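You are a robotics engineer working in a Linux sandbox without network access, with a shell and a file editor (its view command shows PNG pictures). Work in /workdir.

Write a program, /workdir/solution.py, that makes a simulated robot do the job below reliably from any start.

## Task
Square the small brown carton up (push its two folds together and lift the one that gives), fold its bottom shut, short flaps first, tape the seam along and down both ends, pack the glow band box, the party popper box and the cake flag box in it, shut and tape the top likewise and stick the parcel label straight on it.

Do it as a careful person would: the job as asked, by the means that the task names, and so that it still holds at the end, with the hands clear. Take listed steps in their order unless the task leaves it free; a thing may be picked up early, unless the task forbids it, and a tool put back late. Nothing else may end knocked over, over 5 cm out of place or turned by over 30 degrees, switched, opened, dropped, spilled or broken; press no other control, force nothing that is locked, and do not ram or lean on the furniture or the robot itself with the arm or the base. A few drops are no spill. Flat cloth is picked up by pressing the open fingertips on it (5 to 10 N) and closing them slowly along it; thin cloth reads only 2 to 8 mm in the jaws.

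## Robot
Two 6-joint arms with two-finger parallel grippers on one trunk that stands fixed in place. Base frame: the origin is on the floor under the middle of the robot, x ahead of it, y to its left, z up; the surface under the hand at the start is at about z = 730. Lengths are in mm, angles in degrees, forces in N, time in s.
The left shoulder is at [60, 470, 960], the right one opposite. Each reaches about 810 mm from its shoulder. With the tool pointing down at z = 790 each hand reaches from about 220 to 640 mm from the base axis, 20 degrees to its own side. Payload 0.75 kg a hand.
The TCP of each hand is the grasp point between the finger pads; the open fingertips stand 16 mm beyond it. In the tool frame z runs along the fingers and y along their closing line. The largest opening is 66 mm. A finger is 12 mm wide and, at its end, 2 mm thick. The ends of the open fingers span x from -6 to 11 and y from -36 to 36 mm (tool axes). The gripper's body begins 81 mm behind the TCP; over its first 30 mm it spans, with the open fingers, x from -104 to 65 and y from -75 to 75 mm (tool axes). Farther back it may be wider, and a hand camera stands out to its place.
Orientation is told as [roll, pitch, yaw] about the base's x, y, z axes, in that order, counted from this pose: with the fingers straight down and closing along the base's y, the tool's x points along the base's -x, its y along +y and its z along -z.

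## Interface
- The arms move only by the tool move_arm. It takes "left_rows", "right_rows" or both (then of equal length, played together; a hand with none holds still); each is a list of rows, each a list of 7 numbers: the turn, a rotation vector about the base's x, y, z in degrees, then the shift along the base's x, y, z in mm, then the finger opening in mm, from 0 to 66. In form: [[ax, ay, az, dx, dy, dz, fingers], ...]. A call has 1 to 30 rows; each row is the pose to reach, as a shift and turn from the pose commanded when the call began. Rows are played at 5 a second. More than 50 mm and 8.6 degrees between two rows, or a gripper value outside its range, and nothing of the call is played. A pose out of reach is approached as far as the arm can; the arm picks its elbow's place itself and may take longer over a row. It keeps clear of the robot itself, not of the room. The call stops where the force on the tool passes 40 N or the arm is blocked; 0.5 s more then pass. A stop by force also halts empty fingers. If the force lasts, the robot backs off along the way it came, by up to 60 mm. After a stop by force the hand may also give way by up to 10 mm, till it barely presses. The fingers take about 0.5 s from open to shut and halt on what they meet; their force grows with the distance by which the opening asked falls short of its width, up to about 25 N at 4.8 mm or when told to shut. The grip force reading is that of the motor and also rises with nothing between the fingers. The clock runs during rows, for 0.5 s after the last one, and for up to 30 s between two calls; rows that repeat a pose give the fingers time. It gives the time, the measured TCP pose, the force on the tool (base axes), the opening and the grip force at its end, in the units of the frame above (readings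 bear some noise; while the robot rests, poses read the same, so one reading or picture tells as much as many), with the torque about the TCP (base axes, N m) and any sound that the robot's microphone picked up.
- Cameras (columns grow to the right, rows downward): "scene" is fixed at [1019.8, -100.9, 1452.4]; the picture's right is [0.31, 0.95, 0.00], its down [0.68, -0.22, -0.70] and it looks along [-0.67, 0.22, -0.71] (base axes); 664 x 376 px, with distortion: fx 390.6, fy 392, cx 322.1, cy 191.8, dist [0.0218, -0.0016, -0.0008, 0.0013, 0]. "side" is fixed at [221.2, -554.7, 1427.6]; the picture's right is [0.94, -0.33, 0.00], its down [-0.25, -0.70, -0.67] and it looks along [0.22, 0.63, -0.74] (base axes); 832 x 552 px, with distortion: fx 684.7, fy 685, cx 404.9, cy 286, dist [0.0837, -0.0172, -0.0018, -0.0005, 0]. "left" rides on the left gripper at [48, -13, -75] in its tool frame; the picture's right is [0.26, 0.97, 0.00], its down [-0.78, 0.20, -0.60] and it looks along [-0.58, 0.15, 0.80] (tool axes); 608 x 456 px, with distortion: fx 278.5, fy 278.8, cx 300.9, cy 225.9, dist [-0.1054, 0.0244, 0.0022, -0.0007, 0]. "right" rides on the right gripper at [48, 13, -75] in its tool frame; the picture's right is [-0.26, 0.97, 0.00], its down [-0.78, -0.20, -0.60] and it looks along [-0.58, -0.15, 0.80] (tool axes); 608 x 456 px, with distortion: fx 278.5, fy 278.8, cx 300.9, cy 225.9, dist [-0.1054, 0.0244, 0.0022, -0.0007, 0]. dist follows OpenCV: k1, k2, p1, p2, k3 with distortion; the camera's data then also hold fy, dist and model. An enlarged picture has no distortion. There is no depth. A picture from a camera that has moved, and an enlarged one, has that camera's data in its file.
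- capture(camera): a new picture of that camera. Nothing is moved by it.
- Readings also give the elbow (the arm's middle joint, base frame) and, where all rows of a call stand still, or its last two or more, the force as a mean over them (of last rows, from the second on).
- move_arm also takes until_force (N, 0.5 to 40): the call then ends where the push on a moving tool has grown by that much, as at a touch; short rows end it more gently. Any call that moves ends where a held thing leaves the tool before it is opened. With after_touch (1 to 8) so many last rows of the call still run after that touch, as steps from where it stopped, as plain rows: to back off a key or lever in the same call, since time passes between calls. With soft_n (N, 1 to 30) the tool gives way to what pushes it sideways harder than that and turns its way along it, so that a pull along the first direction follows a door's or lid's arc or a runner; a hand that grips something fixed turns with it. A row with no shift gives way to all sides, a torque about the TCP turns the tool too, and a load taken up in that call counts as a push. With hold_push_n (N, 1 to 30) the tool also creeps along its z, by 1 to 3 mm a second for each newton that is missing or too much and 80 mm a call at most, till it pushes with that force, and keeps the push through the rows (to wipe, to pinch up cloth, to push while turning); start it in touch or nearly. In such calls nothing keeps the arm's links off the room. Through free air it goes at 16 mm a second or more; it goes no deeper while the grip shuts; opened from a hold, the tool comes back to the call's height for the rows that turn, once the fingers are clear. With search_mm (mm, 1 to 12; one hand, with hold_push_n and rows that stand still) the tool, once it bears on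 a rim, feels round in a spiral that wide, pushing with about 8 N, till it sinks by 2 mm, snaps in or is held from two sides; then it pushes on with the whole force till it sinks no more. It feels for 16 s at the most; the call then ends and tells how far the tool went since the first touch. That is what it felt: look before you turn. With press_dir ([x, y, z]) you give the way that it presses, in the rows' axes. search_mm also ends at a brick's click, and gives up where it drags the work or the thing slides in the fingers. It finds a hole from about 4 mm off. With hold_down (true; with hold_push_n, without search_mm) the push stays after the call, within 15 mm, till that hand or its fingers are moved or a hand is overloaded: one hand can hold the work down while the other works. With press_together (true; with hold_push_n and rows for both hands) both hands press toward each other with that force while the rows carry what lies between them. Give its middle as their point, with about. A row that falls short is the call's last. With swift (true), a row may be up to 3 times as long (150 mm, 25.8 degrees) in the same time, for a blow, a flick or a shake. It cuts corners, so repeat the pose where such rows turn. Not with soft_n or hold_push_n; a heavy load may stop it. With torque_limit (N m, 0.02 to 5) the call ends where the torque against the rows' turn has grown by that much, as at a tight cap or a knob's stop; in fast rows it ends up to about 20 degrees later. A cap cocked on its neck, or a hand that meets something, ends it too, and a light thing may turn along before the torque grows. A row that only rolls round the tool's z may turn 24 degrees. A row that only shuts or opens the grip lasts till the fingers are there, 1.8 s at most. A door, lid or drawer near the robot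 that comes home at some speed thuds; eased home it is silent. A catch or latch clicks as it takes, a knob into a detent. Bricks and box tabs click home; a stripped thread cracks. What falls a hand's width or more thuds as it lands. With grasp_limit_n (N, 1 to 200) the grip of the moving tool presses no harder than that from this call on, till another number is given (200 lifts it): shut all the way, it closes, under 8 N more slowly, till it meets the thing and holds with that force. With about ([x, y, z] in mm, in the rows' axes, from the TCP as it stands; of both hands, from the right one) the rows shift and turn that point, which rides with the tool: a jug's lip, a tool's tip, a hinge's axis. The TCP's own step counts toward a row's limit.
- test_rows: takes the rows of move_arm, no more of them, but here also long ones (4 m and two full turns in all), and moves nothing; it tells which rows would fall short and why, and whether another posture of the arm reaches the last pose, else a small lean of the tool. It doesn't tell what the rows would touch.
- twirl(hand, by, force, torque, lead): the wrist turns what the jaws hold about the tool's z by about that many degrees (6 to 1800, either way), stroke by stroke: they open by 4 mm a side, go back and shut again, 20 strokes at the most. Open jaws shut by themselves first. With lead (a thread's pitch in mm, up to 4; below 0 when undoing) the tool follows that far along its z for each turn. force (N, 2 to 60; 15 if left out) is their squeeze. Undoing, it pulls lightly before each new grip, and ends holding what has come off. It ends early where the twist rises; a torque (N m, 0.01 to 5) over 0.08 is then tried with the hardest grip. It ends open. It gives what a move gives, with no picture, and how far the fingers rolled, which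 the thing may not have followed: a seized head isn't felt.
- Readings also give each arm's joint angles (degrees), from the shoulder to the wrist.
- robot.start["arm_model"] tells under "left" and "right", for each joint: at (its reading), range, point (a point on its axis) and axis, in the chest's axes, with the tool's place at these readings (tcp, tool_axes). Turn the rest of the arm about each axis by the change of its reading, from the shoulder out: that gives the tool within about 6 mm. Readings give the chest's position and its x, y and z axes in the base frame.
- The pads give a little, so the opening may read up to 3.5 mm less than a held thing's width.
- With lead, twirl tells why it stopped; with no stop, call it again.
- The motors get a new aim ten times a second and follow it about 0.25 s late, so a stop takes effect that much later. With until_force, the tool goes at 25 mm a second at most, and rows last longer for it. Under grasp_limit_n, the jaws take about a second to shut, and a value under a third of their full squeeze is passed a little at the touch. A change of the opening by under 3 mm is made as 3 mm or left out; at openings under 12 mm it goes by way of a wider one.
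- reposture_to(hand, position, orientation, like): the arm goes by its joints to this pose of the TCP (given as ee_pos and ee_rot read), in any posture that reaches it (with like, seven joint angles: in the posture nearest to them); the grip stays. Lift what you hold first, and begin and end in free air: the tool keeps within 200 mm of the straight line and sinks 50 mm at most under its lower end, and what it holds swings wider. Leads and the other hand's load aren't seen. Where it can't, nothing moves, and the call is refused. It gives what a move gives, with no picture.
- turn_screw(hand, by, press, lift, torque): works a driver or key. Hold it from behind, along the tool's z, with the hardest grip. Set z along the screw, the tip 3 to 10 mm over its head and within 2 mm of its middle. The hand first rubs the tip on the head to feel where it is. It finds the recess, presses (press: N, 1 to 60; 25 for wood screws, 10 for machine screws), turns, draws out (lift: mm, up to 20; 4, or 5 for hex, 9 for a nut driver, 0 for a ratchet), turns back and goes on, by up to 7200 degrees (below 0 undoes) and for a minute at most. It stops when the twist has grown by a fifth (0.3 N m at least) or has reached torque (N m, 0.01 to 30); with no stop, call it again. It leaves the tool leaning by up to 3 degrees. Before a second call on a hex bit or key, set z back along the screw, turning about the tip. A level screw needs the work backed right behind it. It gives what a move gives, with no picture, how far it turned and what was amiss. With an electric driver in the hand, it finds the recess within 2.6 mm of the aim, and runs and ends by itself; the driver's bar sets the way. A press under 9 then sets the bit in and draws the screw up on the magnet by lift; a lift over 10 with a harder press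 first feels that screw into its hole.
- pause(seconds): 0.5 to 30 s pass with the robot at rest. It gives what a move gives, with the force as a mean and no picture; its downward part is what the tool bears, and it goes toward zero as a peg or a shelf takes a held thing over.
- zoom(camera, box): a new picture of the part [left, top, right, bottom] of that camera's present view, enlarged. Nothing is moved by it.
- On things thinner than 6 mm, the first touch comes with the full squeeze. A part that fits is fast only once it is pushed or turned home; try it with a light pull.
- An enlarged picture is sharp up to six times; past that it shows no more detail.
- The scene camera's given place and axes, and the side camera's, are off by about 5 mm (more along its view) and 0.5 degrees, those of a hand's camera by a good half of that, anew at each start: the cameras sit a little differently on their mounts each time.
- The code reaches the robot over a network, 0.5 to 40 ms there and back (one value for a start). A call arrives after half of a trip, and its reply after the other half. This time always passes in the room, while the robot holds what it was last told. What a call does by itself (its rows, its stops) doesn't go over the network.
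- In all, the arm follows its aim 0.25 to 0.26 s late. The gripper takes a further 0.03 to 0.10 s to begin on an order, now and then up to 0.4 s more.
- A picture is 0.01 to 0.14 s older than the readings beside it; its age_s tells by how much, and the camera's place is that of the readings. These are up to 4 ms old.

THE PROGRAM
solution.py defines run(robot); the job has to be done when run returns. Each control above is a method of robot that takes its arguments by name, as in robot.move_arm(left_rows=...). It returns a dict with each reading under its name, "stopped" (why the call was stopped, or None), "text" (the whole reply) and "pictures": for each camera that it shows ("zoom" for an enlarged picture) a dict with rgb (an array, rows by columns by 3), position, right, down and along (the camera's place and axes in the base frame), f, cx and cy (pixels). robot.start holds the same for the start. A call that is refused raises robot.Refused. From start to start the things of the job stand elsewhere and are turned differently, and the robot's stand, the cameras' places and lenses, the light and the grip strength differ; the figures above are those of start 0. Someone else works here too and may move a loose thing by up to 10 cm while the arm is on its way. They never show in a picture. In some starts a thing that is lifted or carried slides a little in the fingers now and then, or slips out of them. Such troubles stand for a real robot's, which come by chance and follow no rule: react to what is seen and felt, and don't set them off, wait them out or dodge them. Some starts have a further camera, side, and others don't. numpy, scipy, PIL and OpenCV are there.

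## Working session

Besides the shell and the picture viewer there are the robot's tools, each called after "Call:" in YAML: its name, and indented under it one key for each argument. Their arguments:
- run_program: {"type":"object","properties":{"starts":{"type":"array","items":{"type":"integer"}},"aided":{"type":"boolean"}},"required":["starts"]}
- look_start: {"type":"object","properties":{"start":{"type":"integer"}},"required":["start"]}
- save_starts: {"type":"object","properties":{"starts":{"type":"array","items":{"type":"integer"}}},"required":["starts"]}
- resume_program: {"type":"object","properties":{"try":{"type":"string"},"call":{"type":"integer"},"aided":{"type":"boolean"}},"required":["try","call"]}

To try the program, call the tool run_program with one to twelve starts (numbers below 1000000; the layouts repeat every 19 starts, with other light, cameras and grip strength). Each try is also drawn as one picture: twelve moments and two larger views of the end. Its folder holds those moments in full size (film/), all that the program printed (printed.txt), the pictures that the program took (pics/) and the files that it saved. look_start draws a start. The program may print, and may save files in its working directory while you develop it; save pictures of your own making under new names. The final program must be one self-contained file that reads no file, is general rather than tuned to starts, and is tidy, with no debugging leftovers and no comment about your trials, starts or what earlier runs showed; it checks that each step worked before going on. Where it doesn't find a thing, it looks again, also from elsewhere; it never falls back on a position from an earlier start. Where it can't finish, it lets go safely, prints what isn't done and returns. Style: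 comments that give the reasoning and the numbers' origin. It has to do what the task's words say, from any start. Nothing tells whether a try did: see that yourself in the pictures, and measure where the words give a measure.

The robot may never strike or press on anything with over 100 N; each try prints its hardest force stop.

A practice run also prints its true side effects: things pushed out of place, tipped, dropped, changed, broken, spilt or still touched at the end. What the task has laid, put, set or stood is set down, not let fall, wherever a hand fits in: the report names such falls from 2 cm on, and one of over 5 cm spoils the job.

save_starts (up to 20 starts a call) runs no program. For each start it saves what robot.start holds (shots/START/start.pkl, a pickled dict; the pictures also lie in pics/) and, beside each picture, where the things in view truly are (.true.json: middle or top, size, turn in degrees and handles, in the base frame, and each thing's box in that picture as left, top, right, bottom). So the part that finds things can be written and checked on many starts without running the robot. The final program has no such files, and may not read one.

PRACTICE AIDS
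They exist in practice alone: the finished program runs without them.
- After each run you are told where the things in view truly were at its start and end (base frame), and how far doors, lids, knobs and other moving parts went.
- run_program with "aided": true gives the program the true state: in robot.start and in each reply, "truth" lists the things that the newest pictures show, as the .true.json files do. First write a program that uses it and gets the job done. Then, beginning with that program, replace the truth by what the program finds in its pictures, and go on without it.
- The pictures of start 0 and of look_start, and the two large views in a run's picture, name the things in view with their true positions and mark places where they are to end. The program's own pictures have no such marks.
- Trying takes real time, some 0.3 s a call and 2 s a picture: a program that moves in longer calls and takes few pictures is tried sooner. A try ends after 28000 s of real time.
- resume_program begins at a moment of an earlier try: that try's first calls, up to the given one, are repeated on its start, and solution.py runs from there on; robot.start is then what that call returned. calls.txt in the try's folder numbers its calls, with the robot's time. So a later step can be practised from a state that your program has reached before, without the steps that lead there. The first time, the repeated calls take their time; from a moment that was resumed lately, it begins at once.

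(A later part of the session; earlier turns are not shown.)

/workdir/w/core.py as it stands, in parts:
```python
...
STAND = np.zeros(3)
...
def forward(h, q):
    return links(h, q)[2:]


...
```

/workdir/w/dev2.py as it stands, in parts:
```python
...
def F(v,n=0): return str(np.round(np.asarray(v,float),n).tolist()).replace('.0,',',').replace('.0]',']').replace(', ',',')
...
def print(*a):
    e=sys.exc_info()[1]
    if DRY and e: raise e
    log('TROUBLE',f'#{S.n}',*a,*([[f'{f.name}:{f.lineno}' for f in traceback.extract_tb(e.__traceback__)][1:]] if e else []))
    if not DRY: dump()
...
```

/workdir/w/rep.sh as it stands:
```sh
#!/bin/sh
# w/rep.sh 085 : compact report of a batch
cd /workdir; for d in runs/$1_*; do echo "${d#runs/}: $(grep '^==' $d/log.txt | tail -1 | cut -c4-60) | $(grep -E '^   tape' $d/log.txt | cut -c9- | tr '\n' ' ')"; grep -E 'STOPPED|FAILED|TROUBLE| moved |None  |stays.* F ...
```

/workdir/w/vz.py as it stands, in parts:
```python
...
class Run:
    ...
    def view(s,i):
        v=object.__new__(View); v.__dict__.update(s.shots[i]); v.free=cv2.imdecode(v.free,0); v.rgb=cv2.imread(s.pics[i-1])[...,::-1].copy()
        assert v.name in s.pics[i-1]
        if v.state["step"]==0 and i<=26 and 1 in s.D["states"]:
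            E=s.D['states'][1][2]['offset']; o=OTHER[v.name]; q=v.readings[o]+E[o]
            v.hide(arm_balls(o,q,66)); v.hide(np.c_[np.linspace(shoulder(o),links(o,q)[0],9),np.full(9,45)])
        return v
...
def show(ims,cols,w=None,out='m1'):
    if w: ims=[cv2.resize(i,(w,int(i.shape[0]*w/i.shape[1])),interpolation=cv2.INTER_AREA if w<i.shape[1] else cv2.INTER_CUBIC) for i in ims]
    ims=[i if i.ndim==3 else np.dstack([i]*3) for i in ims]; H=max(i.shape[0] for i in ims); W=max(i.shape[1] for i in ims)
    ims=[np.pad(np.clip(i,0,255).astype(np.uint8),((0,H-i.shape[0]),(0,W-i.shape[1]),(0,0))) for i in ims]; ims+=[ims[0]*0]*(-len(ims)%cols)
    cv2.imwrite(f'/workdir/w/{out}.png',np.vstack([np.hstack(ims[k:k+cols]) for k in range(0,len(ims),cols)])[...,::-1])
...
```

Call:
run_program:
  starts: [34,36,37,47,38,39,40,41]
  aided: true

```text
start 34: the program ran to its end; ended at 1210 s after 641 calls; force stops 0; side effects: none; picture: runs/097_start34/film.png
truly, at the start (base frame, mm): small brown carton middle [408.0, 101.0, 732.0], turned -81.0 degrees; glow band box middle [487.0, -285.0, 757.0], turned -86.0 degrees; small brown carton inside top [364.0, 95.0, 808.0], turned -81.0 degrees; party popper box middle [362.0, 362.0, 760.0], turned -95.0 degrees; cake flag box middle [277.0, 369.0, 755.0], turned -95.0 degrees; parcel label middle [476.0, 352.0, 814.0], turned -95.0 degrees; order board middle [401.0, 358.0, 734.0], turned -95.0 degrees; label feeder middle [502.0, 350.0, 776.0], turned -95.0 degrees; small brown carton back bottom flap middle [342.0, -60.0, 741.0], turned to 0.0 degrees (shut 90.0, open 0.0); small brown carton back wall middle [430.0, -47.0, 741.0], turned to 178.0 degrees (shut 90.0, open 0.0);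 small brown carton front bottom flap middle [320.0, 88.0, 732.0], turned to 0.0 degrees (shut 90.0, open 0.0); small brown carton left bottom flap middle [319.0, 123.0, 738.0], turned to 0.0 degrees (shut 90.0, open 0.0); small brown carton left wall middle [403.0, 136.0, 738.0], turned to 2.0 degrees (shut 90.0, open 0.0); yellow birthday t-shirt middle [350.0, 619.0, 758.0], its own corners (two of the hem, then the upper outer ends) [[287.0, 637.0, 732.0], [316.0, 550.0, 732.0], [346.0, 523.0, 731.0], [306.0, 701.0, 731.0]], the middle of its top edge [450.0, 598.0, 732.0], 20% lying open; small brown carton left top flap middle [487.0, 149.0, 738.0], turned to 0.0 degrees (shut 90.0, open 0.0); small brown carton back top flap middle [518.0, -34.0, 741.0], turned to 0.0 degrees (shut 90.0, open 0.0)
truly, at the end (base frame, mm): small brown carton middle [427.0, -3.0, 782.0], turned -98.0 degrees; glow band box middle [305.0, 15.0, 755.0], turned 83.0 degrees; small brown carton inside top [351.0, 7.0, 738.0], turned -98.0 degrees; party popper box middle [368.0, -52.0, 758.0], turned 84.0 degrees; cake flag box middle [379.0, 62.0, 753.0], turned 83.0 degrees; parcel label middle [382.0, -6.0, 835.0], turned 173.0 degrees; small brown carton left top flap middle [362.0, 77.0, 829.0], turned to 90.0 degrees (shut 90.0, open 0.0); small brown carton right top flap middle [339.0, -69.0, 829.0], turned to 90.0 degrees (shut 90.0, open 0.0); small brown carton back top flap middle [312.0, 6.0, 833.0], turned to 90.3 degrees (shut 90.0, open 0.0); small brown carton front top flap middle [389.0, 2.0, 833.0], turned to 90.3 degrees (shut 90.0, open 0.0); small brown carton left wall middle [365.0, 115.0, 782.0], turned to 87.5 degrees (shut 90.0, open 0.0); small brown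 carton right wall middle [335.0, -107.0, 782.0], turned to 87.5 degrees (shut 90.0, open 0.0); small brown carton back wall middle [274.0, 11.0, 782.0], turned to 92.5 degrees (shut 90.0, open 0.0); small brown carton left bottom flap middle [362.0, 77.0, 735.0], turned to 89.7 degrees (shut 90.0, open 0.0); small brown carton back bottom flap middle [312.0, 6.0, 732.0], turned to 90.0 degrees (shut 90.0, open 0.0); small brown carton front bottom flap middle [389.0, 2.0, 732.0], turned to 90.0 degrees (shut 90.0, open 0.0)
truly, parts that move: small brown carton back bottom flap turns from 90 (shut) to 0 (open) degrees: 0 at the start, 0 to 90.3 on the way, 90 at the end; small brown carton back wall turns from 90 (shut) to 0 (open) degrees: 178 at the start, 45 to 178 on the way, 92.5 at the end; small brown carton front bottom flap turns from 90 (shut) to 0 (open) degrees: 0 at the start, 0 to 90.3 on the way, 90 at the end; small brown carton left bottom flap turns from 90 (shut) to 0 (open) degrees: 0 at the start, 0 to 131.9 on the way, 89.7 at the end; small brown carton left wall turns from 90 (shut) to 0 (open) degrees: 2 at the start, 2 to 135 on the way, 87.5 at the end; small brown carton left top flap turns from 90 (shut) to 0 (open) degrees: 0 at the start, -0.4 to 121.8 on the way, 90 at the end; small brown carton back top flap turns from 90 (shut) to 0 (open) degrees: 0 at the start, -22 to 90.3 on the way, 90.3 at the end; small brown carton front top flap turns from 90 (shut) to 0 (open) degrees: 0 at the start, -23.3 to 90.3 on the way, 90.3 at the end

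start 36: the program ran to its end; ended at 818 s after 445 calls; force stops 4, the hardest at 48 N; side effects: none; picture: runs/097_start36/film.png
truly, at the start (base frame, mm): small brown carton middle [315.0, 88.0, 732.0], turned -94.0 degrees; glow band box middle [354.0, -222.0, 757.0], turned -3.0 degrees; small brown carton inside top [271.0, 92.0, 808.0], turned -94.0 degrees; party popper box middle [369.0, 359.0, 760.0], turned -84.0 degrees; cake flag box middle [284.0, 349.0, 755.0], turned -84.0 degrees; parcel label middle [483.0, 371.0, 814.0], turned -84.0 degrees; small brown carton back wall middle [304.0, -61.0, 741.0], turned to 178.0 degrees (shut 90.0, open 0.0); small brown carton back bottom flap middle [215.0, -55.0, 741.0], turned to 0.0 degrees (shut 90.0, open 0.0); small brown carton right wall middle [301.0, -97.0, 734.0], turned to 2.0 degrees (shut 90.0, open 0.0); small brown carton back top flap middle [392.0, -68.0, 741.0], turned to 0.0 degrees (shut 90.0, open 0.0); small brown carton front bottom flap middle [227.0, 95.0, 732.0], turned to 0.0 degrees (shut 90.0, open 0.0); small brown carton left wall middle [318.0, 123.0, 738.0], turned to 2.0 degrees (shut 90.0, open 0.0); small brown carton left bottom flap middle [233.0, 130.0, 738.0], turned to 0.0 degrees (shut 90.0, open 0.0); small brown carton front top flap middle [404.0, 81.0, 732.0], turned to 0.0 degrees (shut 90.0, open 0.0); small brown carton left top flap middle [403.0, 117.0, 738.0], turned to 0.0 degrees (shut 90.0, open 0.0); label feeder middle [509.0, 374.0, 776.0], turned -84.0 degrees
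truly, at the end (base frame, mm): small brown carton middle [284.0, 3.0, 782.0], turned 81.0 degrees; glow band box middle [400.0, -12.0, 755.0], turned 78.0 degrees; small brown carton inside top [360.0, -9.0, 738.0], turned 81.0 degrees; party popper box middle [429.0, 305.0, 760.0], turned -75.0 degrees; cake flag box middle [300.0, 287.0, 755.0], turned -75.0 degrees; parcel label middle [472.0, 332.0, 812.0], turned -76.0 degrees; small brown carton right top flap middle [377.0, 104.0, 867.0], turned to -0.1 degrees (shut 90.0, open 0.0); label feeder middle [522.0, 344.0, 776.0], turned -72.0 degrees; order board middle [422.0, 319.0, 734.0], turned -75.0 degrees; small brown carton right wall middle [377.0, 104.0, 782.0], turned to 87.8 degrees (shut 90.0, open 0.0); small brown carton back top flap middle [441.0, -16.0, 871.0], turned to -7.6 degrees (shut 90.0, open 0.0); small brown carton right bottom flap middle [373.0, 66.0, 736.0], turned to 89.9 degrees (shut 90.0, open 0.0); small brown carton left top flap middle [343.0, -117.0, 867.0], turned to -0.3 degrees (shut 90.0, open 0.0); small brown carton front top flap middle [279.0, 4.0, 871.0], turned to -7.9 degrees (shut 90.0, open 0.0); small brown carton back wall middle [436.0, -15.0, 782.0], turned to 92.2 degrees (shut 90.0, open 0.0); small brown carton back bottom flap middle [399.0, -10.0, 732.0], turned to 90.2 degrees (shut 90.0, open 0.0)
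truly, parts that move: small brown carton back wall turns from 90 (shut) to 0 (open) degrees: 178 at the start, 45.2 to 178 on the way, 92.2 at the end; small brown carton back bottom flap turns from 90 (shut) to 0 (open) degrees: 0 at the start, 0 to 90.3 on the way, 90.2 at the end; small brown carton right wall turns from 90 (shut) to 0 (open) degrees: 2 at the start, 2 to 134.8 on the way, 87.8 at the end; small brown carton back top flap turns from 90 (shut) to 0 (open) degrees: 0 at the start, -22.1 to 13.5 on the way, -7.6 at the end; small brown carton front bottom flap turns from 90 (shut) to 0 (open) degrees: 0 at the start, -0.2 to 90.3 on the way, 90.2 at the end; small brown carton left wall turns from 90 (shut) to 0 (open) degrees: 2 at the start, 2 to 134.8 on the way, 87.8 at the end; small brown carton left bottom flap turns from 90 (shut) to 0 (open) degrees: 0 at the start, 0 to 127.6 on the way, 89.9 at the end; small brown carton front top flap turns from 90 (shut) to 0 (open) degrees: 0 at the start, -22.8 to 1.7 on the way, -7.9 at the end

start 37: the program ran to its end; ended at 1217 s after 640 calls; force stops 0; side effects: none; picture: runs/097_start37/film.png
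truly, at the start (base frame, mm): small brown carton middle [449.0, 129.0, 732.0], turned -92.0 degrees; glow band box middle [372.0, -265.0, 757.0], turned 0.0 degrees; small brown carton inside top [404.0, 131.0, 808.0], turned -92.0 degrees; party popper box middle [440.0, 364.0, 760.0], turned -81.0 degrees; cake flag box middle [357.0, 350.0, 755.0], turned -81.0 degrees; parcel label middle [554.0, 383.0, 814.0], turned -81.0 degrees; order board middle [480.0, 370.0, 734.0], turned -81.0 degrees; small brown carton left bottom flap middle [366.0, 168.0, 738.0], turned to 0.0 degrees (shut 90.0, open 0.0); small brown carton left wall middle [450.0, 164.0, 738.0], turned to 2.0 degrees (shut 90.0, open 0.0); label feeder middle [579.0, 387.0, 776.0], turned -81.0 degrees; small brown carton front bottom flap middle [360.0, 133.0, 732.0], turned to 0.0 degrees (shut 90.0, open 0.0); small brown carton back bottom flap middle [354.0, -17.0, 741.0], turned to 0.0 degrees (shut 90.0, open 0.0); small brown carton right bottom flap middle [356.0, -52.0, 734.0], turned to -0.0 degrees (shut 90.0, open 0.0); small brown carton left top flap middle [535.0, 160.0, 738.0], turned to 0.0 degrees (shut 90.0, open 0.0); small brown carton back wall middle [443.0, -21.0, 741.0], turned to 178.0 degrees (shut 90.0, open 0.0); small brown carton right wall middle [441.0, -56.0, 734.0], turned to 2.0 degrees (shut 90.0, open 0.0)
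truly, at the end (base frame, mm): small brown carton middle [430.0, -3.0, 782.0], turned -97.0 degrees; glow band box middle [308.0, 10.0, 755.0], turned -97.0 degrees; small brown carton inside top [353.0, 6.0, 738.0], turned -97.0 degrees; party popper box middle [373.0, -53.0, 758.0], turned 84.0 degrees; cake flag box middle [382.0, 61.0, 753.0], turned 83.0 degrees; parcel label middle [387.0, 3.0, 835.0], turned 174.0 degrees; small brown carton right top flap middle [344.0, -69.0, 829.0], turned to 90.0 degrees (shut 90.0, open 0.0); small brown carton left top flap middle [362.0, 78.0, 829.0], turned to 90.0 degrees (shut 90.0, open 0.0); small brown carton front top flap middle [392.0, 1.0, 833.0], turned to 90.3 degrees (shut 90.0, open 0.0); small brown carton back top flap middle [315.0, 8.0, 833.0], turned to 90.2 degrees (shut 90.0, open 0.0); small brown carton right wall middle [340.0, -107.0, 782.0], turned to 88.9 degrees (shut 90.0, open 0.0); small brown carton left wall middle [366.0, 116.0, 782.0], turned to 88.9 degrees (shut 90.0, open 0.0); small brown carton back wall middle [277.0, 12.0, 782.0], turned to 91.1 degrees (shut 90.0, open 0.0); small brown carton right bottom flap middle [344.0, -69.0, 735.0], turned to 89.7 degrees (shut 90.0, open 0.0); small brown carton left bottom flap middle [362.0, 78.0, 735.0], turned to 89.7 degrees (shut 90.0, open 0.0); small brown carton front bottom flap middle [392.0, 1.0, 732.0], turned to 90.0 degrees (shut 90.0, open 0.0)
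truly, parts that move: small brown carton left bottom flap turns from 90 (shut) to 0 (open) degrees: 0 at the start, 0 to 123.2 on the way, 89.7 at the end; small brown carton left wall turns from 90 (shut) to 0 (open) degrees: 2 at the start, 2 to 135 on the way, 88.9 at the end; small brown carton front bottom flap turns from 90 (shut) to 0 (open) degrees: 0 at the start, 0 to 90.3 on the way, 90 at the end; small brown carton back bottom flap turns from 90 (shut) to 0 (open) degrees: 0 at the start, 0 to 90.3 on the way, 90 at the end; small brown carton right bottom flap turns from 90 (shut) to 0 (open) degrees: -0 at the start, -0 to 122.9 on the way, 89.7 at the end; small brown carton left top flap turns from 90 (shut) to 0 (open) degrees: 0 at the start, -1.1 to 117.9 on the way, 90 at the end; small brown carton back wall turns from 90 (shut) to 0 (open) degrees: 178 at the start, 45 to 178 on the way, 91.1 at the end; small brown carton right wall turns from 90 (shut) to 0 (open) degrees: 2 at the start, 2 to 135 on the way, 88.9 at the end

start 47: the program ran to its end; ended at 1281 s after 675 calls; force stops 0; side effects: none; picture: runs/097_start47/film.png
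truly, at the start (base frame, mm): small brown carton middle [394.0, 90.0, 732.0], turned -87.0 degrees; glow band box middle [338.0, -221.0, 757.0], turned 3.0 degrees; small brown carton inside top [349.0, 88.0, 808.0], turned -87.0 degrees; party popper box middle [470.0, 355.0, 760.0], turned 80.0 degrees; cake flag box middle [554.0, 340.0, 755.0], turned 80.0 degrees; parcel label middle [357.0, 375.0, 814.0], turned 80.0 degrees; small brown carton back bottom flap middle [312.0, -63.0, 741.0], turned to 0.0 degrees (shut 90.0, open 0.0); small brown carton front bottom flap middle [305.0, 86.0, 732.0], turned to 0.0 degrees (shut 90.0, open 0.0); small brown carton left bottom flap middle [307.0, 122.0, 738.0], turned to 0.0 degrees (shut 90.0, open 0.0); small brown carton back wall middle [400.0, -59.0, 741.0], turned to 178.0 degrees (shut 90.0, open 0.0); small brown carton right wall middle [402.0, -95.0, 734.0], turned to 2.0 degrees (shut 90.0, open 0.0); small brown carton left wall middle [392.0, 126.0, 738.0], turned to 2.0 degrees (shut 90.0, open 0.0); label feeder middle [331.0, 379.0, 776.0], turned 80.0 degrees; order board middle [430.0, 362.0, 734.0], turned 80.0 degrees; small brown carton back top flap middle [489.0, -55.0, 741.0], turned to 0.0 degrees (shut 90.0, open 0.0); small brown carton front top flap middle [482.0, 94.0, 732.0], turned to 0.0 degrees (shut 90.0, open 0.0)
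truly, at the end (base frame, mm): small brown carton middle [426.0, -65.0, 782.0], turned -134.0 degrees; glow band box middle [337.0, 17.0, 755.0], turned -134.0 degrees; small brown carton inside top [371.0, -12.0, 738.0], turned -134.0 degrees; party popper box middle [351.0, -71.0, 758.0], turned -133.0 degrees; cake flag box middle [423.0, 13.0, 753.0], turned -133.0 degrees; parcel label middle [343.0, 14.0, 835.0], turned 137.0 degrees; small brown carton back top flap middle [338.0, 10.0, 833.0], turned to 90.1 degrees (shut 90.0, open 0.0); small brown carton front top flap middle [398.0, -39.0, 833.0], turned to 90.2 degrees (shut 90.0, open 0.0); small brown carton right top flap middle [316.0, -66.0, 829.0], turned to 89.9 degrees (shut 90.0, open 0.0); small brown carton left top flap middle [421.0, 38.0, 829.0], turned to 89.9 degrees (shut 90.0, open 0.0); small brown carton back wall middle [311.0, 37.0, 782.0], turned to 92.5 degrees (shut 90.0, open 0.0); small brown carton right wall middle [290.0, -94.0, 782.0], turned to 87.5 degrees (shut 90.0, open 0.0); small brown carton left wall middle [446.0, 66.0, 782.0], turned to 87.5 degrees (shut 90.0, open 0.0); red tape gun middle [403.0, -338.0, 768.0], turned 4.0 degrees; small brown carton left bottom flap middle [421.0, 38.0, 735.0], turned to 89.7 degrees (shut 90.0, open 0.0); small brown carton back bottom flap middle [338.0, 10.0, 732.0], turned to 90.0 degrees (shut 90.0, open 0.0)
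truly, parts that move: small brown carton back bottom flap turns from 90 (shut) to 0 (open) degrees: 0 at the start, 0 to 90.3 on the way, 90 at the end; small brown carton front bottom flap turns from 90 (shut) to 0 (open) degrees: 0 at the start, 0 to 90.3 on the way, 90 at the end; small brown carton left bottom flap turns from 90 (shut) to 0 (open) degrees: 0 at the start, 0 to 125.8 on the way, 89.7 at the end; small brown carton back wall turns from 90 (shut) to 0 (open) degrees: 178 at the start, 46.7 to 178 on the way, 92.5 at the end; small brown carton right wall turns from 90 (shut) to 0 (open) degrees: 2 at the start, 2 to 133.3 on the way, 87.5 at the end; small brown carton left wall turns from 90 (shut) to 0 (open) degrees: 2 at the start, 2 to 133.3 on the way, 87.5 at the end; small brown carton back top flap turns from 90 (shut) to 0 (open) degrees: 0 at the start, -22.5 to 90.3 on the way, 90.1 at the end; small brown carton front top flap turns from 90 (shut) to 0 (open) degrees: 0 at the start, -22.3 to 90.3 on the way, 90.2 at the end

start 38: the program ran to its end; ended at 1242 s after 644 calls; force stops 0; side effects: none; picture: runs/097_start38/film.png
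truly, at the start (base frame, mm): small brown carton middle [415.0, 80.0, 732.0], turned -111.0 degrees; glow band box middle [407.0, -246.0, 757.0], turned -5.0 degrees; small brown carton inside top [373.0, 96.0, 808.0], turned -111.0 degrees; party popper box middle [438.0, 362.0, 760.0], turned -93.0 degrees; cake flag box middle [353.0, 366.0, 755.0], turned -93.0 degrees; parcel label middle [553.0, 355.0, 814.0], turned -93.0 degrees; small brown carton back wall middle [361.0, -60.0, 741.0], turned to 178.0 degrees (shut 90.0, open 0.0); small brown carton back bottom flap middle [278.0, -28.0, 741.0], turned to 0.0 degrees (shut 90.0, open 0.0); small brown carton back top flap middle [444.0, -92.0, 741.0], turned to 0.0 degrees (shut 90.0, open 0.0); small brown carton front bottom flap middle [332.0, 112.0, 732.0], turned to 0.0 degrees (shut 90.0, open 0.0); small brown carton left wall middle [428.0, 112.0, 738.0], turned to 2.0 degrees (shut 90.0, open 0.0); small brown carton front top flap middle [498.0, 48.0, 732.0], turned to 0.0 degrees (shut 90.0, open 0.0); small brown carton left bottom flap middle [348.0, 143.0, 738.0], turned to 0.0 degrees (shut 90.0, open 0.0); small brown carton left top flap middle [507.0, 82.0, 738.0], turned to 0.0 degrees (shut 90.0, open 0.0); order board middle [478.0, 360.0, 734.0], turned -93.0 degrees; label feeder middle [579.0, 354.0, 776.0], turned -93.0 degrees
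truly, at the end (base frame, mm): small brown carton middle [427.0, 2.0, 782.0], turned -97.0 degrees; glow band box middle [303.0, 12.0, 755.0], turned -101.0 degrees; small brown carton inside top [350.0, 11.0, 738.0], turned -97.0 degrees; party popper box middle [370.0, -48.0, 758.0], turned 85.0 degrees; cake flag box middle [377.0, 65.0, 753.0], turned 85.0 degrees; parcel label middle [385.0, 2.0, 835.0], turned 174.0 degrees; small brown carton left top flap middle [360.0, 81.0, 829.0], turned to 90.0 degrees (shut 90.0, open 0.0); small brown carton right top flap middle [340.0, -65.0, 829.0], turned to 90.0 degrees (shut 90.0, open 0.0); small brown carton back top flap middle [311.0, 9.0, 833.0], turned to 90.3 degrees (shut 90.0, open 0.0); small brown carton front top flap middle [389.0, 6.0, 833.0], turned to 90.3 degrees (shut 90.0, open 0.0); small brown carton left wall middle [363.0, 119.0, 782.0], turned to 87.5 degrees (shut 90.0, open 0.0); small brown carton right wall middle [337.0, -103.0, 782.0], turned to 87.5 degrees (shut 90.0, open 0.0); small brown carton back wall middle [273.0, 14.0, 782.0], turned to 92.5 degrees (shut 90.0, open 0.0); small brown carton left bottom flap middle [360.0, 81.0, 735.0], turned to 89.7 degrees (shut 90.0, open 0.0); small brown carton back bottom flap middle [311.0, 9.0, 732.0], turned to 90.0 degrees (shut 90.0, open 0.0); small brown carton front bottom flap middle [389.0, 6.0, 732.0], turned to 90.0 degrees (shut 90.0, open 0.0)
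truly, parts that move: small brown carton back wall turns from 90 (shut) to 0 (open) degrees: 178 at the start, 45 to 178 on the way, 92.5 at the end; small brown carton back bottom flap turns from 90 (shut) to 0 (open) degrees: 0 at the start, 0 to 90.3 on the way, 90 at the end; small brown carton back top flap turns from 90 (shut) to 0 (open) degrees: 0 at the start, -22.9 to 90.3 on the way, 90.3 at the end; small brown carton front bottom flap turns from 90 (shut) to 0 (open) degrees: 0 at the start, 0 to 90.3 on the way, 90 at the end; small brown carton left wall turns from 90 (shut) to 0 (open) degrees: 2 at the start, 2 to 135 on the way, 87.5 at the end; small brown carton front top flap turns from 90 (shut) to 0 (open) degrees: 0 at the start, -23.4 to 90.3 on the way, 90.3 at the end; small brown carton left bottom flap turns from 90 (shut) to 0 (open) degrees: 0 at the start, 0 to 126.9 on the way, 89.7 at the end; small brown carton left top flap turns from 90 (shut) to 0 (open) degrees: 0 at the start, -0.9 to 118.1 on the way, 90 at the end

start 39: the program ran to its end; ended at 1233 s after 630 calls; force stops 0; side effects: none; picture: runs/097_start39/film.png
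truly, at the start (base frame, mm): small brown carton middle [430.0, 105.0, 732.0], turned -90.0 degrees; glow band box middle [433.0, -273.0, 757.0], turned -9.0 degrees; small brown carton inside top [385.0, 105.0, 808.0], turned -90.0 degrees; party popper box middle [421.0, 354.0, 760.0], turned -88.0 degrees; cake flag box middle [336.0, 351.0, 755.0], turned -88.0 degrees; parcel label middle [536.0, 359.0, 814.0], turned -88.0 degrees; label feeder middle [562.0, 359.0, 776.0], turned -88.0 degrees; order board middle [461.0, 356.0, 734.0], turned -88.0 degrees; small brown carton back bottom flap middle [341.0, -45.0, 741.0], turned to 0.0 degrees (shut 90.0, open 0.0); small brown carton left wall middle [430.0, 140.0, 738.0], turned to 2.0 degrees (shut 90.0, open 0.0); small brown carton back wall middle [430.0, -45.0, 741.0], turned to 178.0 degrees (shut 90.0, open 0.0); small brown carton left bottom flap middle [345.0, 140.0, 738.0], turned to 0.0 degrees (shut 90.0, open 0.0); yellow birthday t-shirt middle [400.0, 619.0, 758.0], its own corners (two of the hem, then the upper outer ends) [[337.0, 637.0, 732.0], [366.0, 550.0, 732.0], [396.0, 523.0, 731.0], [356.0, 701.0, 731.0]], the middle of its top edge [500.0, 598.0, 732.0], 20% lying open; small brown carton left top flap middle [515.0, 140.0, 738.0], turned to 0.0 degrees (shut 90.0, open 0.0); small brown carton front bottom flap middle [341.0, 105.0, 732.0], turned to 0.0 degrees (shut 90.0, open 0.0); small brown carton front top flap middle [519.0, 105.0, 732.0], turned to 0.0 degrees (shut 90.0, open 0.0)
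truly, at the end (base frame, mm): small brown carton middle [435.0, 2.0, 782.0], turned -97.0 degrees; glow band box middle [310.0, 13.0, 755.0], turned -99.0 degrees; small brown carton inside top [358.0, 11.0, 738.0], turned -97.0 degrees; party popper box middle [376.0, -48.0, 758.0], turned 85.0 degrees; cake flag box middle [385.0, 68.0, 753.0], turned 85.0 degrees; parcel label middle [390.0, 3.0, 835.0], turned 174.0 degrees; small brown carton left top flap middle [368.0, 81.0, 829.0], turned to 90.0 degrees (shut 90.0, open 0.0); small brown carton right top flap middle [348.0, -65.0, 829.0], turned to 90.0 degrees (shut 90.0, open 0.0); small brown carton back top flap middle [319.0, 9.0, 833.0], turned to 90.3 degrees (shut 90.0, open 0.0); small brown carton front top flap middle [397.0, 7.0, 833.0], turned to 90.3 degrees (shut 90.0, open 0.0); small brown carton left wall middle [371.0, 119.0, 782.0], turned to 87.4 degrees (shut 90.0, open 0.0); small brown carton right wall middle [345.0, -103.0, 782.0], turned to 87.4 degrees (shut 90.0, open 0.0); small brown carton back wall middle [281.0, 14.0, 782.0], turned to 92.6 degrees (shut 90.0, open 0.0); small brown carton left bottom flap middle [368.0, 81.0, 735.0], turned to 89.7 degrees (shut 90.0, open 0.0); small brown carton back bottom flap middle [319.0, 9.0, 732.0], turned to 90.0 degrees (shut 90.0, open 0.0); small brown carton front bottom flap middle [397.0, 7.0, 732.0], turned to 90.0 degrees (shut 90.0, open 0.0)
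truly, parts that move: small brown carton back bottom flap turns from 90 (shut) to 0 (open) degrees: 0 at the start, 0 to 90.3 on the way, 90 at the end; small brown carton left wall turns from 90 (shut) to 0 (open) degrees: 2 at the start, 2 to 135 on the way, 87.4 at the end; small brown carton back wall turns from 90 (shut) to 0 (open) degrees: 178 at the start, 45 to 178 on the way, 92.6 at the end; small brown carton left bottom flap turns from 90 (shut) to 0 (open) degrees: 0 at the start, 0 to 130.6 on the way, 89.7 at the end; small brown carton left top flap turns from 90 (shut) to 0 (open) degrees: 0 at the start, -0.3 to 123.7 on the way, 90 at the end; small brown carton front bottom flap turns from 90 (shut) to 0 (open) degrees: 0 at the start, 0 to 90.3 on the way, 90 at the end; small brown carton front top flap turns from 90 (shut) to 0 (open) degrees: 0 at the start, -22.7 to 90.3 on the way, 90.3 at the end; small brown carton right wall turns from 90 (shut) to 0 (open) degrees: 2 at the start, 2 to 135 on the way, 87.4 at the end

start 40: the program ran to its end; ended at 1220 s after 654 calls; force stops 0; side effects: none; picture: runs/097_start40/film.png
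truly, at the start (base frame, mm): small brown carton middle [414.0, 100.0, 732.0], turned -99.0 degrees; glow band box middle [548.0, -313.0, 757.0], turned -98.0 degrees; small brown carton inside top [370.0, 107.0, 808.0], turned -99.0 degrees; party popper box middle [390.0, 376.0, 760.0], turned -92.0 degrees; cake flag box middle [305.0, 378.0, 755.0], turned -92.0 degrees; parcel label middle [505.0, 373.0, 814.0], turned -92.0 degrees; small brown carton back bottom flap middle [304.0, -34.0, 741.0], turned to 0.0 degrees (shut 90.0, open 0.0); label feeder middle [531.0, 372.0, 776.0], turned -92.0 degrees; small brown carton right bottom flap middle [302.0, -69.0, 734.0], turned to -0.0 degrees (shut 90.0, open 0.0); small brown carton back wall middle [391.0, -48.0, 741.0], turned to 178.0 degrees (shut 90.0, open 0.0); order board middle [430.0, 375.0, 734.0], turned -92.0 degrees; small brown carton front bottom flap middle [327.0, 114.0, 732.0], turned to 0.0 degrees (shut 90.0, open 0.0); small brown carton left bottom flap middle [336.0, 148.0, 738.0], turned to 0.0 degrees (shut 90.0, open 0.0); small brown carton back top flap middle [479.0, -61.0, 741.0], turned to 0.0 degrees (shut 90.0, open 0.0); small brown carton left wall middle [420.0, 135.0, 738.0], turned to 2.0 degrees (shut 90.0, open 0.0); yellow birthday t-shirt middle [400.0, 619.0, 758.0], its own corners (two of the hem, then the upper outer ends) [[337.0, 637.0, 732.0], [366.0, 550.0, 732.0], [396.0, 523.0, 731.0], [356.0, 701.0, 731.0]], the middle of its top edge [500.0, 598.0, 732.0], 20% lying open
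truly, at the end (base frame, mm): small brown carton middle [428.0, 4.0, 782.0], turned -96.0 degrees; glow band box middle [304.0, 12.0, 755.0], turned 87.0 degrees; small brown carton inside top [352.0, 12.0, 738.0], turned -96.0 degrees; party popper box middle [371.0, -46.0, 758.0], turned 85.0 degrees; cake flag box middle [378.0, 65.0, 753.0], turned 86.0 degrees; parcel label middle [384.0, 7.0, 835.0], turned 175.0 degrees; small brown carton right top flap middle [342.0, -64.0, 829.0], turned to 89.9 degrees (shut 90.0, open 0.0); small brown carton left top flap middle [361.0, 82.0, 829.0], turned to 89.9 degrees (shut 90.0, open 0.0); small brown carton back top flap middle [313.0, 10.0, 833.0], turned to 90.3 degrees (shut 90.0, open 0.0); small brown carton front top flap middle [390.0, 8.0, 833.0], turned to 90.2 degrees (shut 90.0, open 0.0); small brown carton right wall middle [339.0, -102.0, 782.0], turned to 87.5 degrees (shut 90.0, open 0.0); small brown carton left wall middle [364.0, 120.0, 782.0], turned to 87.5 degrees (shut 90.0, open 0.0); small brown carton back wall middle [275.0, 14.0, 782.0], turned to 92.5 degrees (shut 90.0, open 0.0); small brown carton right bottom flap middle [342.0, -64.0, 735.0], turned to 89.7 degrees (shut 90.0, open 0.0); small brown carton left bottom flap middle [361.0, 82.0, 735.0], turned to 89.7 degrees (shut 90.0, open 0.0); small brown carton back bottom flap middle [313.0, 10.0, 732.0], turned to 90.0 degrees (shut 90.0, open 0.0)
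truly, parts that move: small brown carton back bottom flap turns from 90 (shut) to 0 (open) degrees: 0 at the start, 0 to 90.3 on the way, 90 at the end; small brown carton right bottom flap turns from 90 (shut) to 0 (open) degrees: -0 at the start, -0 to 120.9 on the way, 89.7 at the end; small brown carton back wall turns from 90 (shut) to 0 (open) degrees: 178 at the start, 45 to 178 on the way, 92.5 at the end; small brown carton front bottom flap turns from 90 (shut) to 0 (open) degrees: 0 at the start, 0 to 90.3 on the way, 90 at the end; small brown carton left bottom flap turns from 90 (shut) to 0 (open) degrees: 0 at the start, 0 to 126.6 on the way, 89.7 at the end; small brown carton back top flap turns from 90 (shut) to 0 (open) degrees: 0 at the start, -21.7 to 90.3 on the way, 90.3 at the end; small brown carton left wall turns from 90 (shut) to 0 (open) degrees: 2 at the start, 2 to 135 on the way, 87.5 at the end; small brown carton right top flap turns from 90 (shut) to 0 (open) degrees: -0 at the start, -0.1 to 119.7 on the way, 89.9 at the end

start 41: the program ran to its end; ended at 1211 s after 633 calls; force stops 0; side effects: none; picture: runs/097_start41/film.png
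truly, at the start (base frame, mm): small brown carton middle [395.0, 62.0, 732.0], turned -80.0 degrees; glow band box middle [325.0, -264.0, 757.0], turned 6.0 degrees; small brown carton inside top [351.0, 55.0, 808.0], turned -80.0 degrees; party popper box middle [394.0, 352.0, 760.0], turned -99.0 degrees; cake flag box middle [310.0, 365.0, 755.0], turned -99.0 degrees; parcel label middle [507.0, 335.0, 814.0], turned -99.0 degrees; label feeder middle [533.0, 331.0, 776.0], turned -99.0 degrees; order board middle [433.0, 346.0, 734.0], turned -99.0 degrees; small brown carton back bottom flap middle [332.0, -100.0, 741.0], turned to 0.0 degrees (shut 90.0, open 0.0); small brown carton front bottom flap middle [307.0, 48.0, 732.0], turned to 0.0 degrees (shut 90.0, open 0.0); small brown carton right bottom flap middle [342.0, -134.0, 734.0], turned to -0.0 degrees (shut 90.0, open 0.0); small brown carton left bottom flap middle [305.0, 83.0, 738.0], turned to 0.0 degrees (shut 90.0, open 0.0); small brown carton back wall middle [419.0, -85.0, 741.0], turned to 178.0 degrees (shut 90.0, open 0.0); small brown carton right wall middle [425.0, -120.0, 734.0], turned to 2.0 degrees (shut 90.0, open 0.0); small brown carton left wall middle [389.0, 97.0, 738.0], turned to 2.0 degrees (shut 90.0, open 0.0); small brown carton left top flap middle [472.0, 111.0, 738.0], turned to 0.0 degrees (shut 90.0, open 0.0)
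truly, at the end (base frame, mm): small brown carton middle [432.0, -8.0, 782.0], turned -98.0 degrees; glow band box middle [309.0, 5.0, 755.0], turned -98.0 degrees; small brown carton inside top [356.0, 2.0, 738.0], turned -98.0 degrees; party popper box middle [374.0, -57.0, 758.0], turned 84.0 degrees; cake flag box middle [384.0, 58.0, 753.0], turned 84.0 degrees; parcel label middle [391.0, -6.0, 835.0], turned 174.0 degrees; small brown carton right top flap middle [344.0, -74.0, 829.0], turned to 90.0 degrees (shut 90.0, open 0.0); small brown carton left top flap middle [367.0, 72.0, 829.0], turned to 90.0 degrees (shut 90.0, open 0.0); small brown carton front top flap middle [394.0, -3.0, 833.0], turned to 90.3 degrees (shut 90.0, open 0.0); small brown carton back top flap middle [317.0, 1.0, 833.0], turned to 90.3 degrees (shut 90.0, open 0.0); small brown carton right wall middle [340.0, -112.0, 782.0], turned to 87.4 degrees (shut 90.0, open 0.0); small brown carton left wall middle [370.0, 110.0, 782.0], turned to 87.4 degrees (shut 90.0, open 0.0); small brown carton back wall middle [279.0, 6.0, 782.0], turned to 92.6 degrees (shut 90.0, open 0.0); small brown carton right bottom flap middle [344.0, -74.0, 735.0], turned to 89.7 degrees (shut 90.0, open 0.0); small brown carton left bottom flap middle [367.0, 72.0, 735.0], turned to 89.7 degrees (shut 90.0, open 0.0); small brown carton front bottom flap middle [394.0, -3.0, 732.0], turned to 90.0 degrees (shut 90.0, open 0.0)
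truly, parts that move: small brown carton back bottom flap turns from 90 (shut) to 0 (open) degrees: 0 at the start, 0 to 90.3 on the way, 90 at the end; small brown carton front bottom flap turns from 90 (shut) to 0 (open) degrees: 0 at the start, 0 to 90.3 on the way, 90 at the end; small brown carton right bottom flap turns from 90 (shut) to 0 (open) degrees: -0 at the start, -0 to 130.2 on the way, 89.7 at the end; small brown carton left bottom flap turns from 90 (shut) to 0 (open) degrees: 0 at the start, 0 to 136.1 on the way, 89.7 at the end; small brown carton back wall turns from 90 (shut) to 0 (open) degrees: 178 at the start, 45 to 178 on the way, 92.6 at the end; small brown carton right wall turns from 90 (shut) to 0 (open) degrees: 2 at the start, 2 to 135 on the way, 87.4 at the end; small brown carton left wall turns from 90 (shut) to 0 (open) degrees: 2 at the start, 2 to 135 on the way, 87.4 at the end; small brown carton left top flap turns from 90 (shut) to 0 (open) degrees: 0 at the start, -2.2 to 118.6 on the way, 90 at the end
```

```bash
cd /workdir; w/rep.sh 097 200 8
```

```text
097_start34: done at call 641, 1804s | ......######### ############### #.....######### ############### 
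    #298 stays carton False true off 1 r0.42
097_start36: 11 packing the party popper box at call 368, 1008s 336 MB | ......######### ############### 
    #373   moved party popper box [369.0, 359.0, 760.0] [409.0, 364.0, 760.0] -84.0
    #376 stays party popper box False true off 41 r0.20
    #382   moved party popper box [409.0, 364.0, 760.0] [426.0, 306.0, 760.0] -75.0
    #382   moved cake flag box [284.0, 349.0, 755.0] [298.0, 287.0, 755.0] -75.0
    #382   moved parcel label [483.0, 371.0, 814.0] [492.0, 336.0, 814.0] -74.0
    #382   moved order board [409.0, 363.0, 734.0] [419.0, 318.0, 734.0] -75.0
    #382   moved label feeder [509.0, 374.0, 776.0] [517.0, 343.0, 776.0] -74.0
    #387 STOPPED stopped in row 1 (left hand): the force on the tool passed its limit at 48 N (the readings
097_start37: done at call 640, 1832s | ......######### ############### #.....######### ############### 
    #391   moved cake flag box [357.0, 350.0, 755.0] [412.0, 360.0, 755.0] -82.0
    #395 stays cake flag box False true off 54 r0.25
097_start38: done at call 644, 1879s | ......######### ############### #.....######### ############### 
    #299 stays carton False true off 4 r0.49
097_start39: done at call 630, 1830s | ......######### ############### #.....######### ############### 
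    #286 stays carton False true off 5 r0.47
097_start40: done at call 654, 1832s | ......######### ############### #.....######### ############### 
    #296 stays carton False true off 6 r0.44
097_start41: done at call 633, 1837s | ......######### ############### #.....######### ############### 
    #313 stays carton False true off 8 r0.21
097_start47: done at call 675, 1901s | ......######### ############### #.....######### ############### 
    #98 stays carton False true off 2 r0.38
```

```bash
cd /workdir; sed -n '/== 11/,$p' runs/097_start36/log.txt | cut -c1-190 | head -40; awk -F'[# ]' '$2>=377 && $2<=392' runs/097_start36/trace.txt | cut -c1-110; cat > w/t40.py <<'EOF'
exec(open('w/vz.py').read())
r=Run('097_start36'); ims=[]
off=r.D['states'][11][2]['offset']['left']; STAND[:]=r.D['states'][11][2]['STAND']; print(STAND)
L=[l for l in r.D['lags'] if l['where'].startswith('pick_box') and l['step']==11]
for l in L[:4]:
    p,R=forward('left',l['aim']); print(l['where'],F(p),F(R[:,2],2),F(R[:,1],2),l['n'])
for i,s in r.shots.items():
    if 378<=s['call']<=392: ims.append(r.view(i).rgb); print(i,s['call'])
show(ims[:3],3)
EOF
python3 w/t40.py
```

```text
== 11 packing the party popper box at call 368, 1008s 336 MB
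#371 party popper box v101 [368.6,358.3,760] yaw 96.4 r0.80 | true [369,359,760] yaw -84.0 
#373   moved party popper box [369.0, 359.0, 760.0] [409.0, 364.0, 760.0] -84.0
#376 stays party popper box False true off 41 r0.20
#380 party popper box v103 [408.1,364.3,760] yaw 95.9 r0.74 | true [409,364,760] yaw -84.0 
#382   moved party popper box [409.0, 364.0, 760.0] [426.0, 306.0, 760.0] -75.0
#382   moved cake flag box [284.0, 349.0, 755.0] [298.0, 287.0, 755.0] -75.0
#382   moved parcel label [483.0, 371.0, 814.0] [492.0, 336.0, 814.0] -74.0
#382   moved order board [409.0, 363.0, 734.0] [419.0, 318.0, 734.0] -75.0
#382   moved label feeder [509.0, 374.0, 776.0] [517.0, 343.0, 776.0] -74.0
#385 party popper box v104 [426.4,305.7,760] yaw 105.7 r0.56 | true [426,306,760] yaw -75.0 
#387 STOPPED stopped in row 1 (left hand): the force on the tool passed its limit at 48 N (the readings
TROUBLE #387 Trouble with packing the party popper box: stopped in row 1 (left hand): the force on the tool passed its limit at 48 N (the readings are from after the stop); the commanded pos
#390 jump left
#391 jump right
#394 carton v106 [360.1,-5.6] az 81.8 sh 90 [0,-8,2,-8] r0.48 | true [360.2,-6.2] az 81.0 sh 92 [-0,-8,-0,-8] 
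#397 party popper box v107 [426.2,305.7,760] yaw 105.4 r0.58 | true [426,306,760] yaw -75.0 
#401   moved parcel label [482.0, 338.0, 811.0] [470.0, 325.0, 830.0] -80.0
#402 STOPPED stopped in row 1 (left hand): the force on the tool passed its limit at 46 N (the readings
TROUBLE #402 Trouble with packing the party popper box: stopped in row 1 (left hand): the force on the tool passed its limit at 46 N (the readings are from after the stop); the commanded pos
#406 jump left
#407 jump right
#410 carton v110 [360.1,-5.3] az 82.0 sh 90 [0,-8,2,-8] r0.47 | true [360.2,-6.2] az 81.0 sh 92 [-0,-8,-0,-8] 
#413 party popper box v111 [427.2,304.3,760] yaw 105.1 r0.54 | true [427,305,760] yaw -75.0 
#417   moved parcel label [488.0, 334.0, 798.0] [472.0, 325.0, 833.0] -65.0
#423 party popper box v113 [428,305.3,760] yaw 105.4 r0.54 | true [428,306,760] yaw -75.0 
#427 STOPPED stopped in row 3 (left hand): the force on the tool passed its limit at 45 N (the readings
TROUBLE #427 Trouble with packing the party popper box: stopped in row 3 (left hand): the force on the tool passed its limit at 45 N (the readings are from after the stop); the commanded pos
#430 jump left
#431 jump right
#434 carton v116 [360.3,-5.7] az 81.8 sh 90 [0,-8,2,-10] r0.47 | true [360.2,-6.2] az 81.0 sh 92 [-0,-8,-0,-8] 
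#437 party popper box v117 [428.3,304.9,760] yaw 105.5 r0.55 | true [428,305,760] yaw -75.0 
#443 STOPPED stopped in row 3 (left hand): the force on the tool passed its limit at 45 N (the readings
TROUBLE #443 Trouble with packing the party popper box: stopped in row 3 (left hand): the force on the tool passed its limit at 45 N (the readings are from after the stop); the commanded pos
#444   moved parcel label [488.0, 343.0, 798.0] [475.0, 337.0, 827.0] -68.0
FAILED #445 Trouble('gave up') []
#377 pick_box:2007 l p=[373,331,851] e=[1.7,0.2,0.5] F=[-2,1,-6] w=65.6 
#378 travel:566 l p=[375,417,968] e=[0,-1.8,2.5] F=[0,-1,-7] w=65.6 
#379 watch:1277 l p=[375,417,968] e=[-0.1,-1.6,2.9] F=[1,-1,-6] w=65.6 
#381 travel:566 l p=[397,432,841] e=[0.7,-2.2,0.4] F=[1,-0,5] w=0.0 
#382 pick_box:1999 l p=[404,368,841] e=[1.7,-0.4,0.3] F=[-1,1,-6] w=0.0 
#383 travel:566 l p=[423,360,966] e=[1.9,-0.2,1.1] F=[1,1,-6] w=66.0 
#384 watch:1277 l p=[423,360,967] e=[2,-0.2,1.4] F=[1,0,-6] w=66.0 
#386 travel:566 l p=[434,279,831] e=[0.3,-0,0.6] F=[2,-0,9] w=65.6 
#387 pick_box:2004 l p=[436,278,830] e=[0,0,0] F=[-3,1,7] w=65.0 
#388 let_go:1495 l p=[439,280,966] e=[5.6,-2.4,6.6] F=[0,0,-6] w=66.0 
#389 travel:566 l p=[277,213,1036] e=[4.6,-0.3,7.1] F=[8,-5,3] w=66.0 r p=[470,-212,1038] e=[-0.6,0.7,10.2] F=
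#392 watch:1277 l p=[272,213,1031] e=[-0.6,0.1,1.9] F=[6,-6,2] w=66.0 r p=[473,-214,1031] e=[2.1,-0.7,2.8] F=[
[ 0.    0.   -1.25]
pick_box:2004 [372,330,810] [0.01,-0.07,-1] [0.99,0.11,-0] 1
pick_box:2007 [372,330,850] [0.01,-0.07,-1] [0.99,0.11,-0] 1
pick_box:1999 [403,369,841] [-0,0,-1] [-0.99,-0.1,0] 29
pick_box:2004 [434,279,810] [0.02,-0.07,-1] [0.96,0.27,0] 1
103 380
104 385
```

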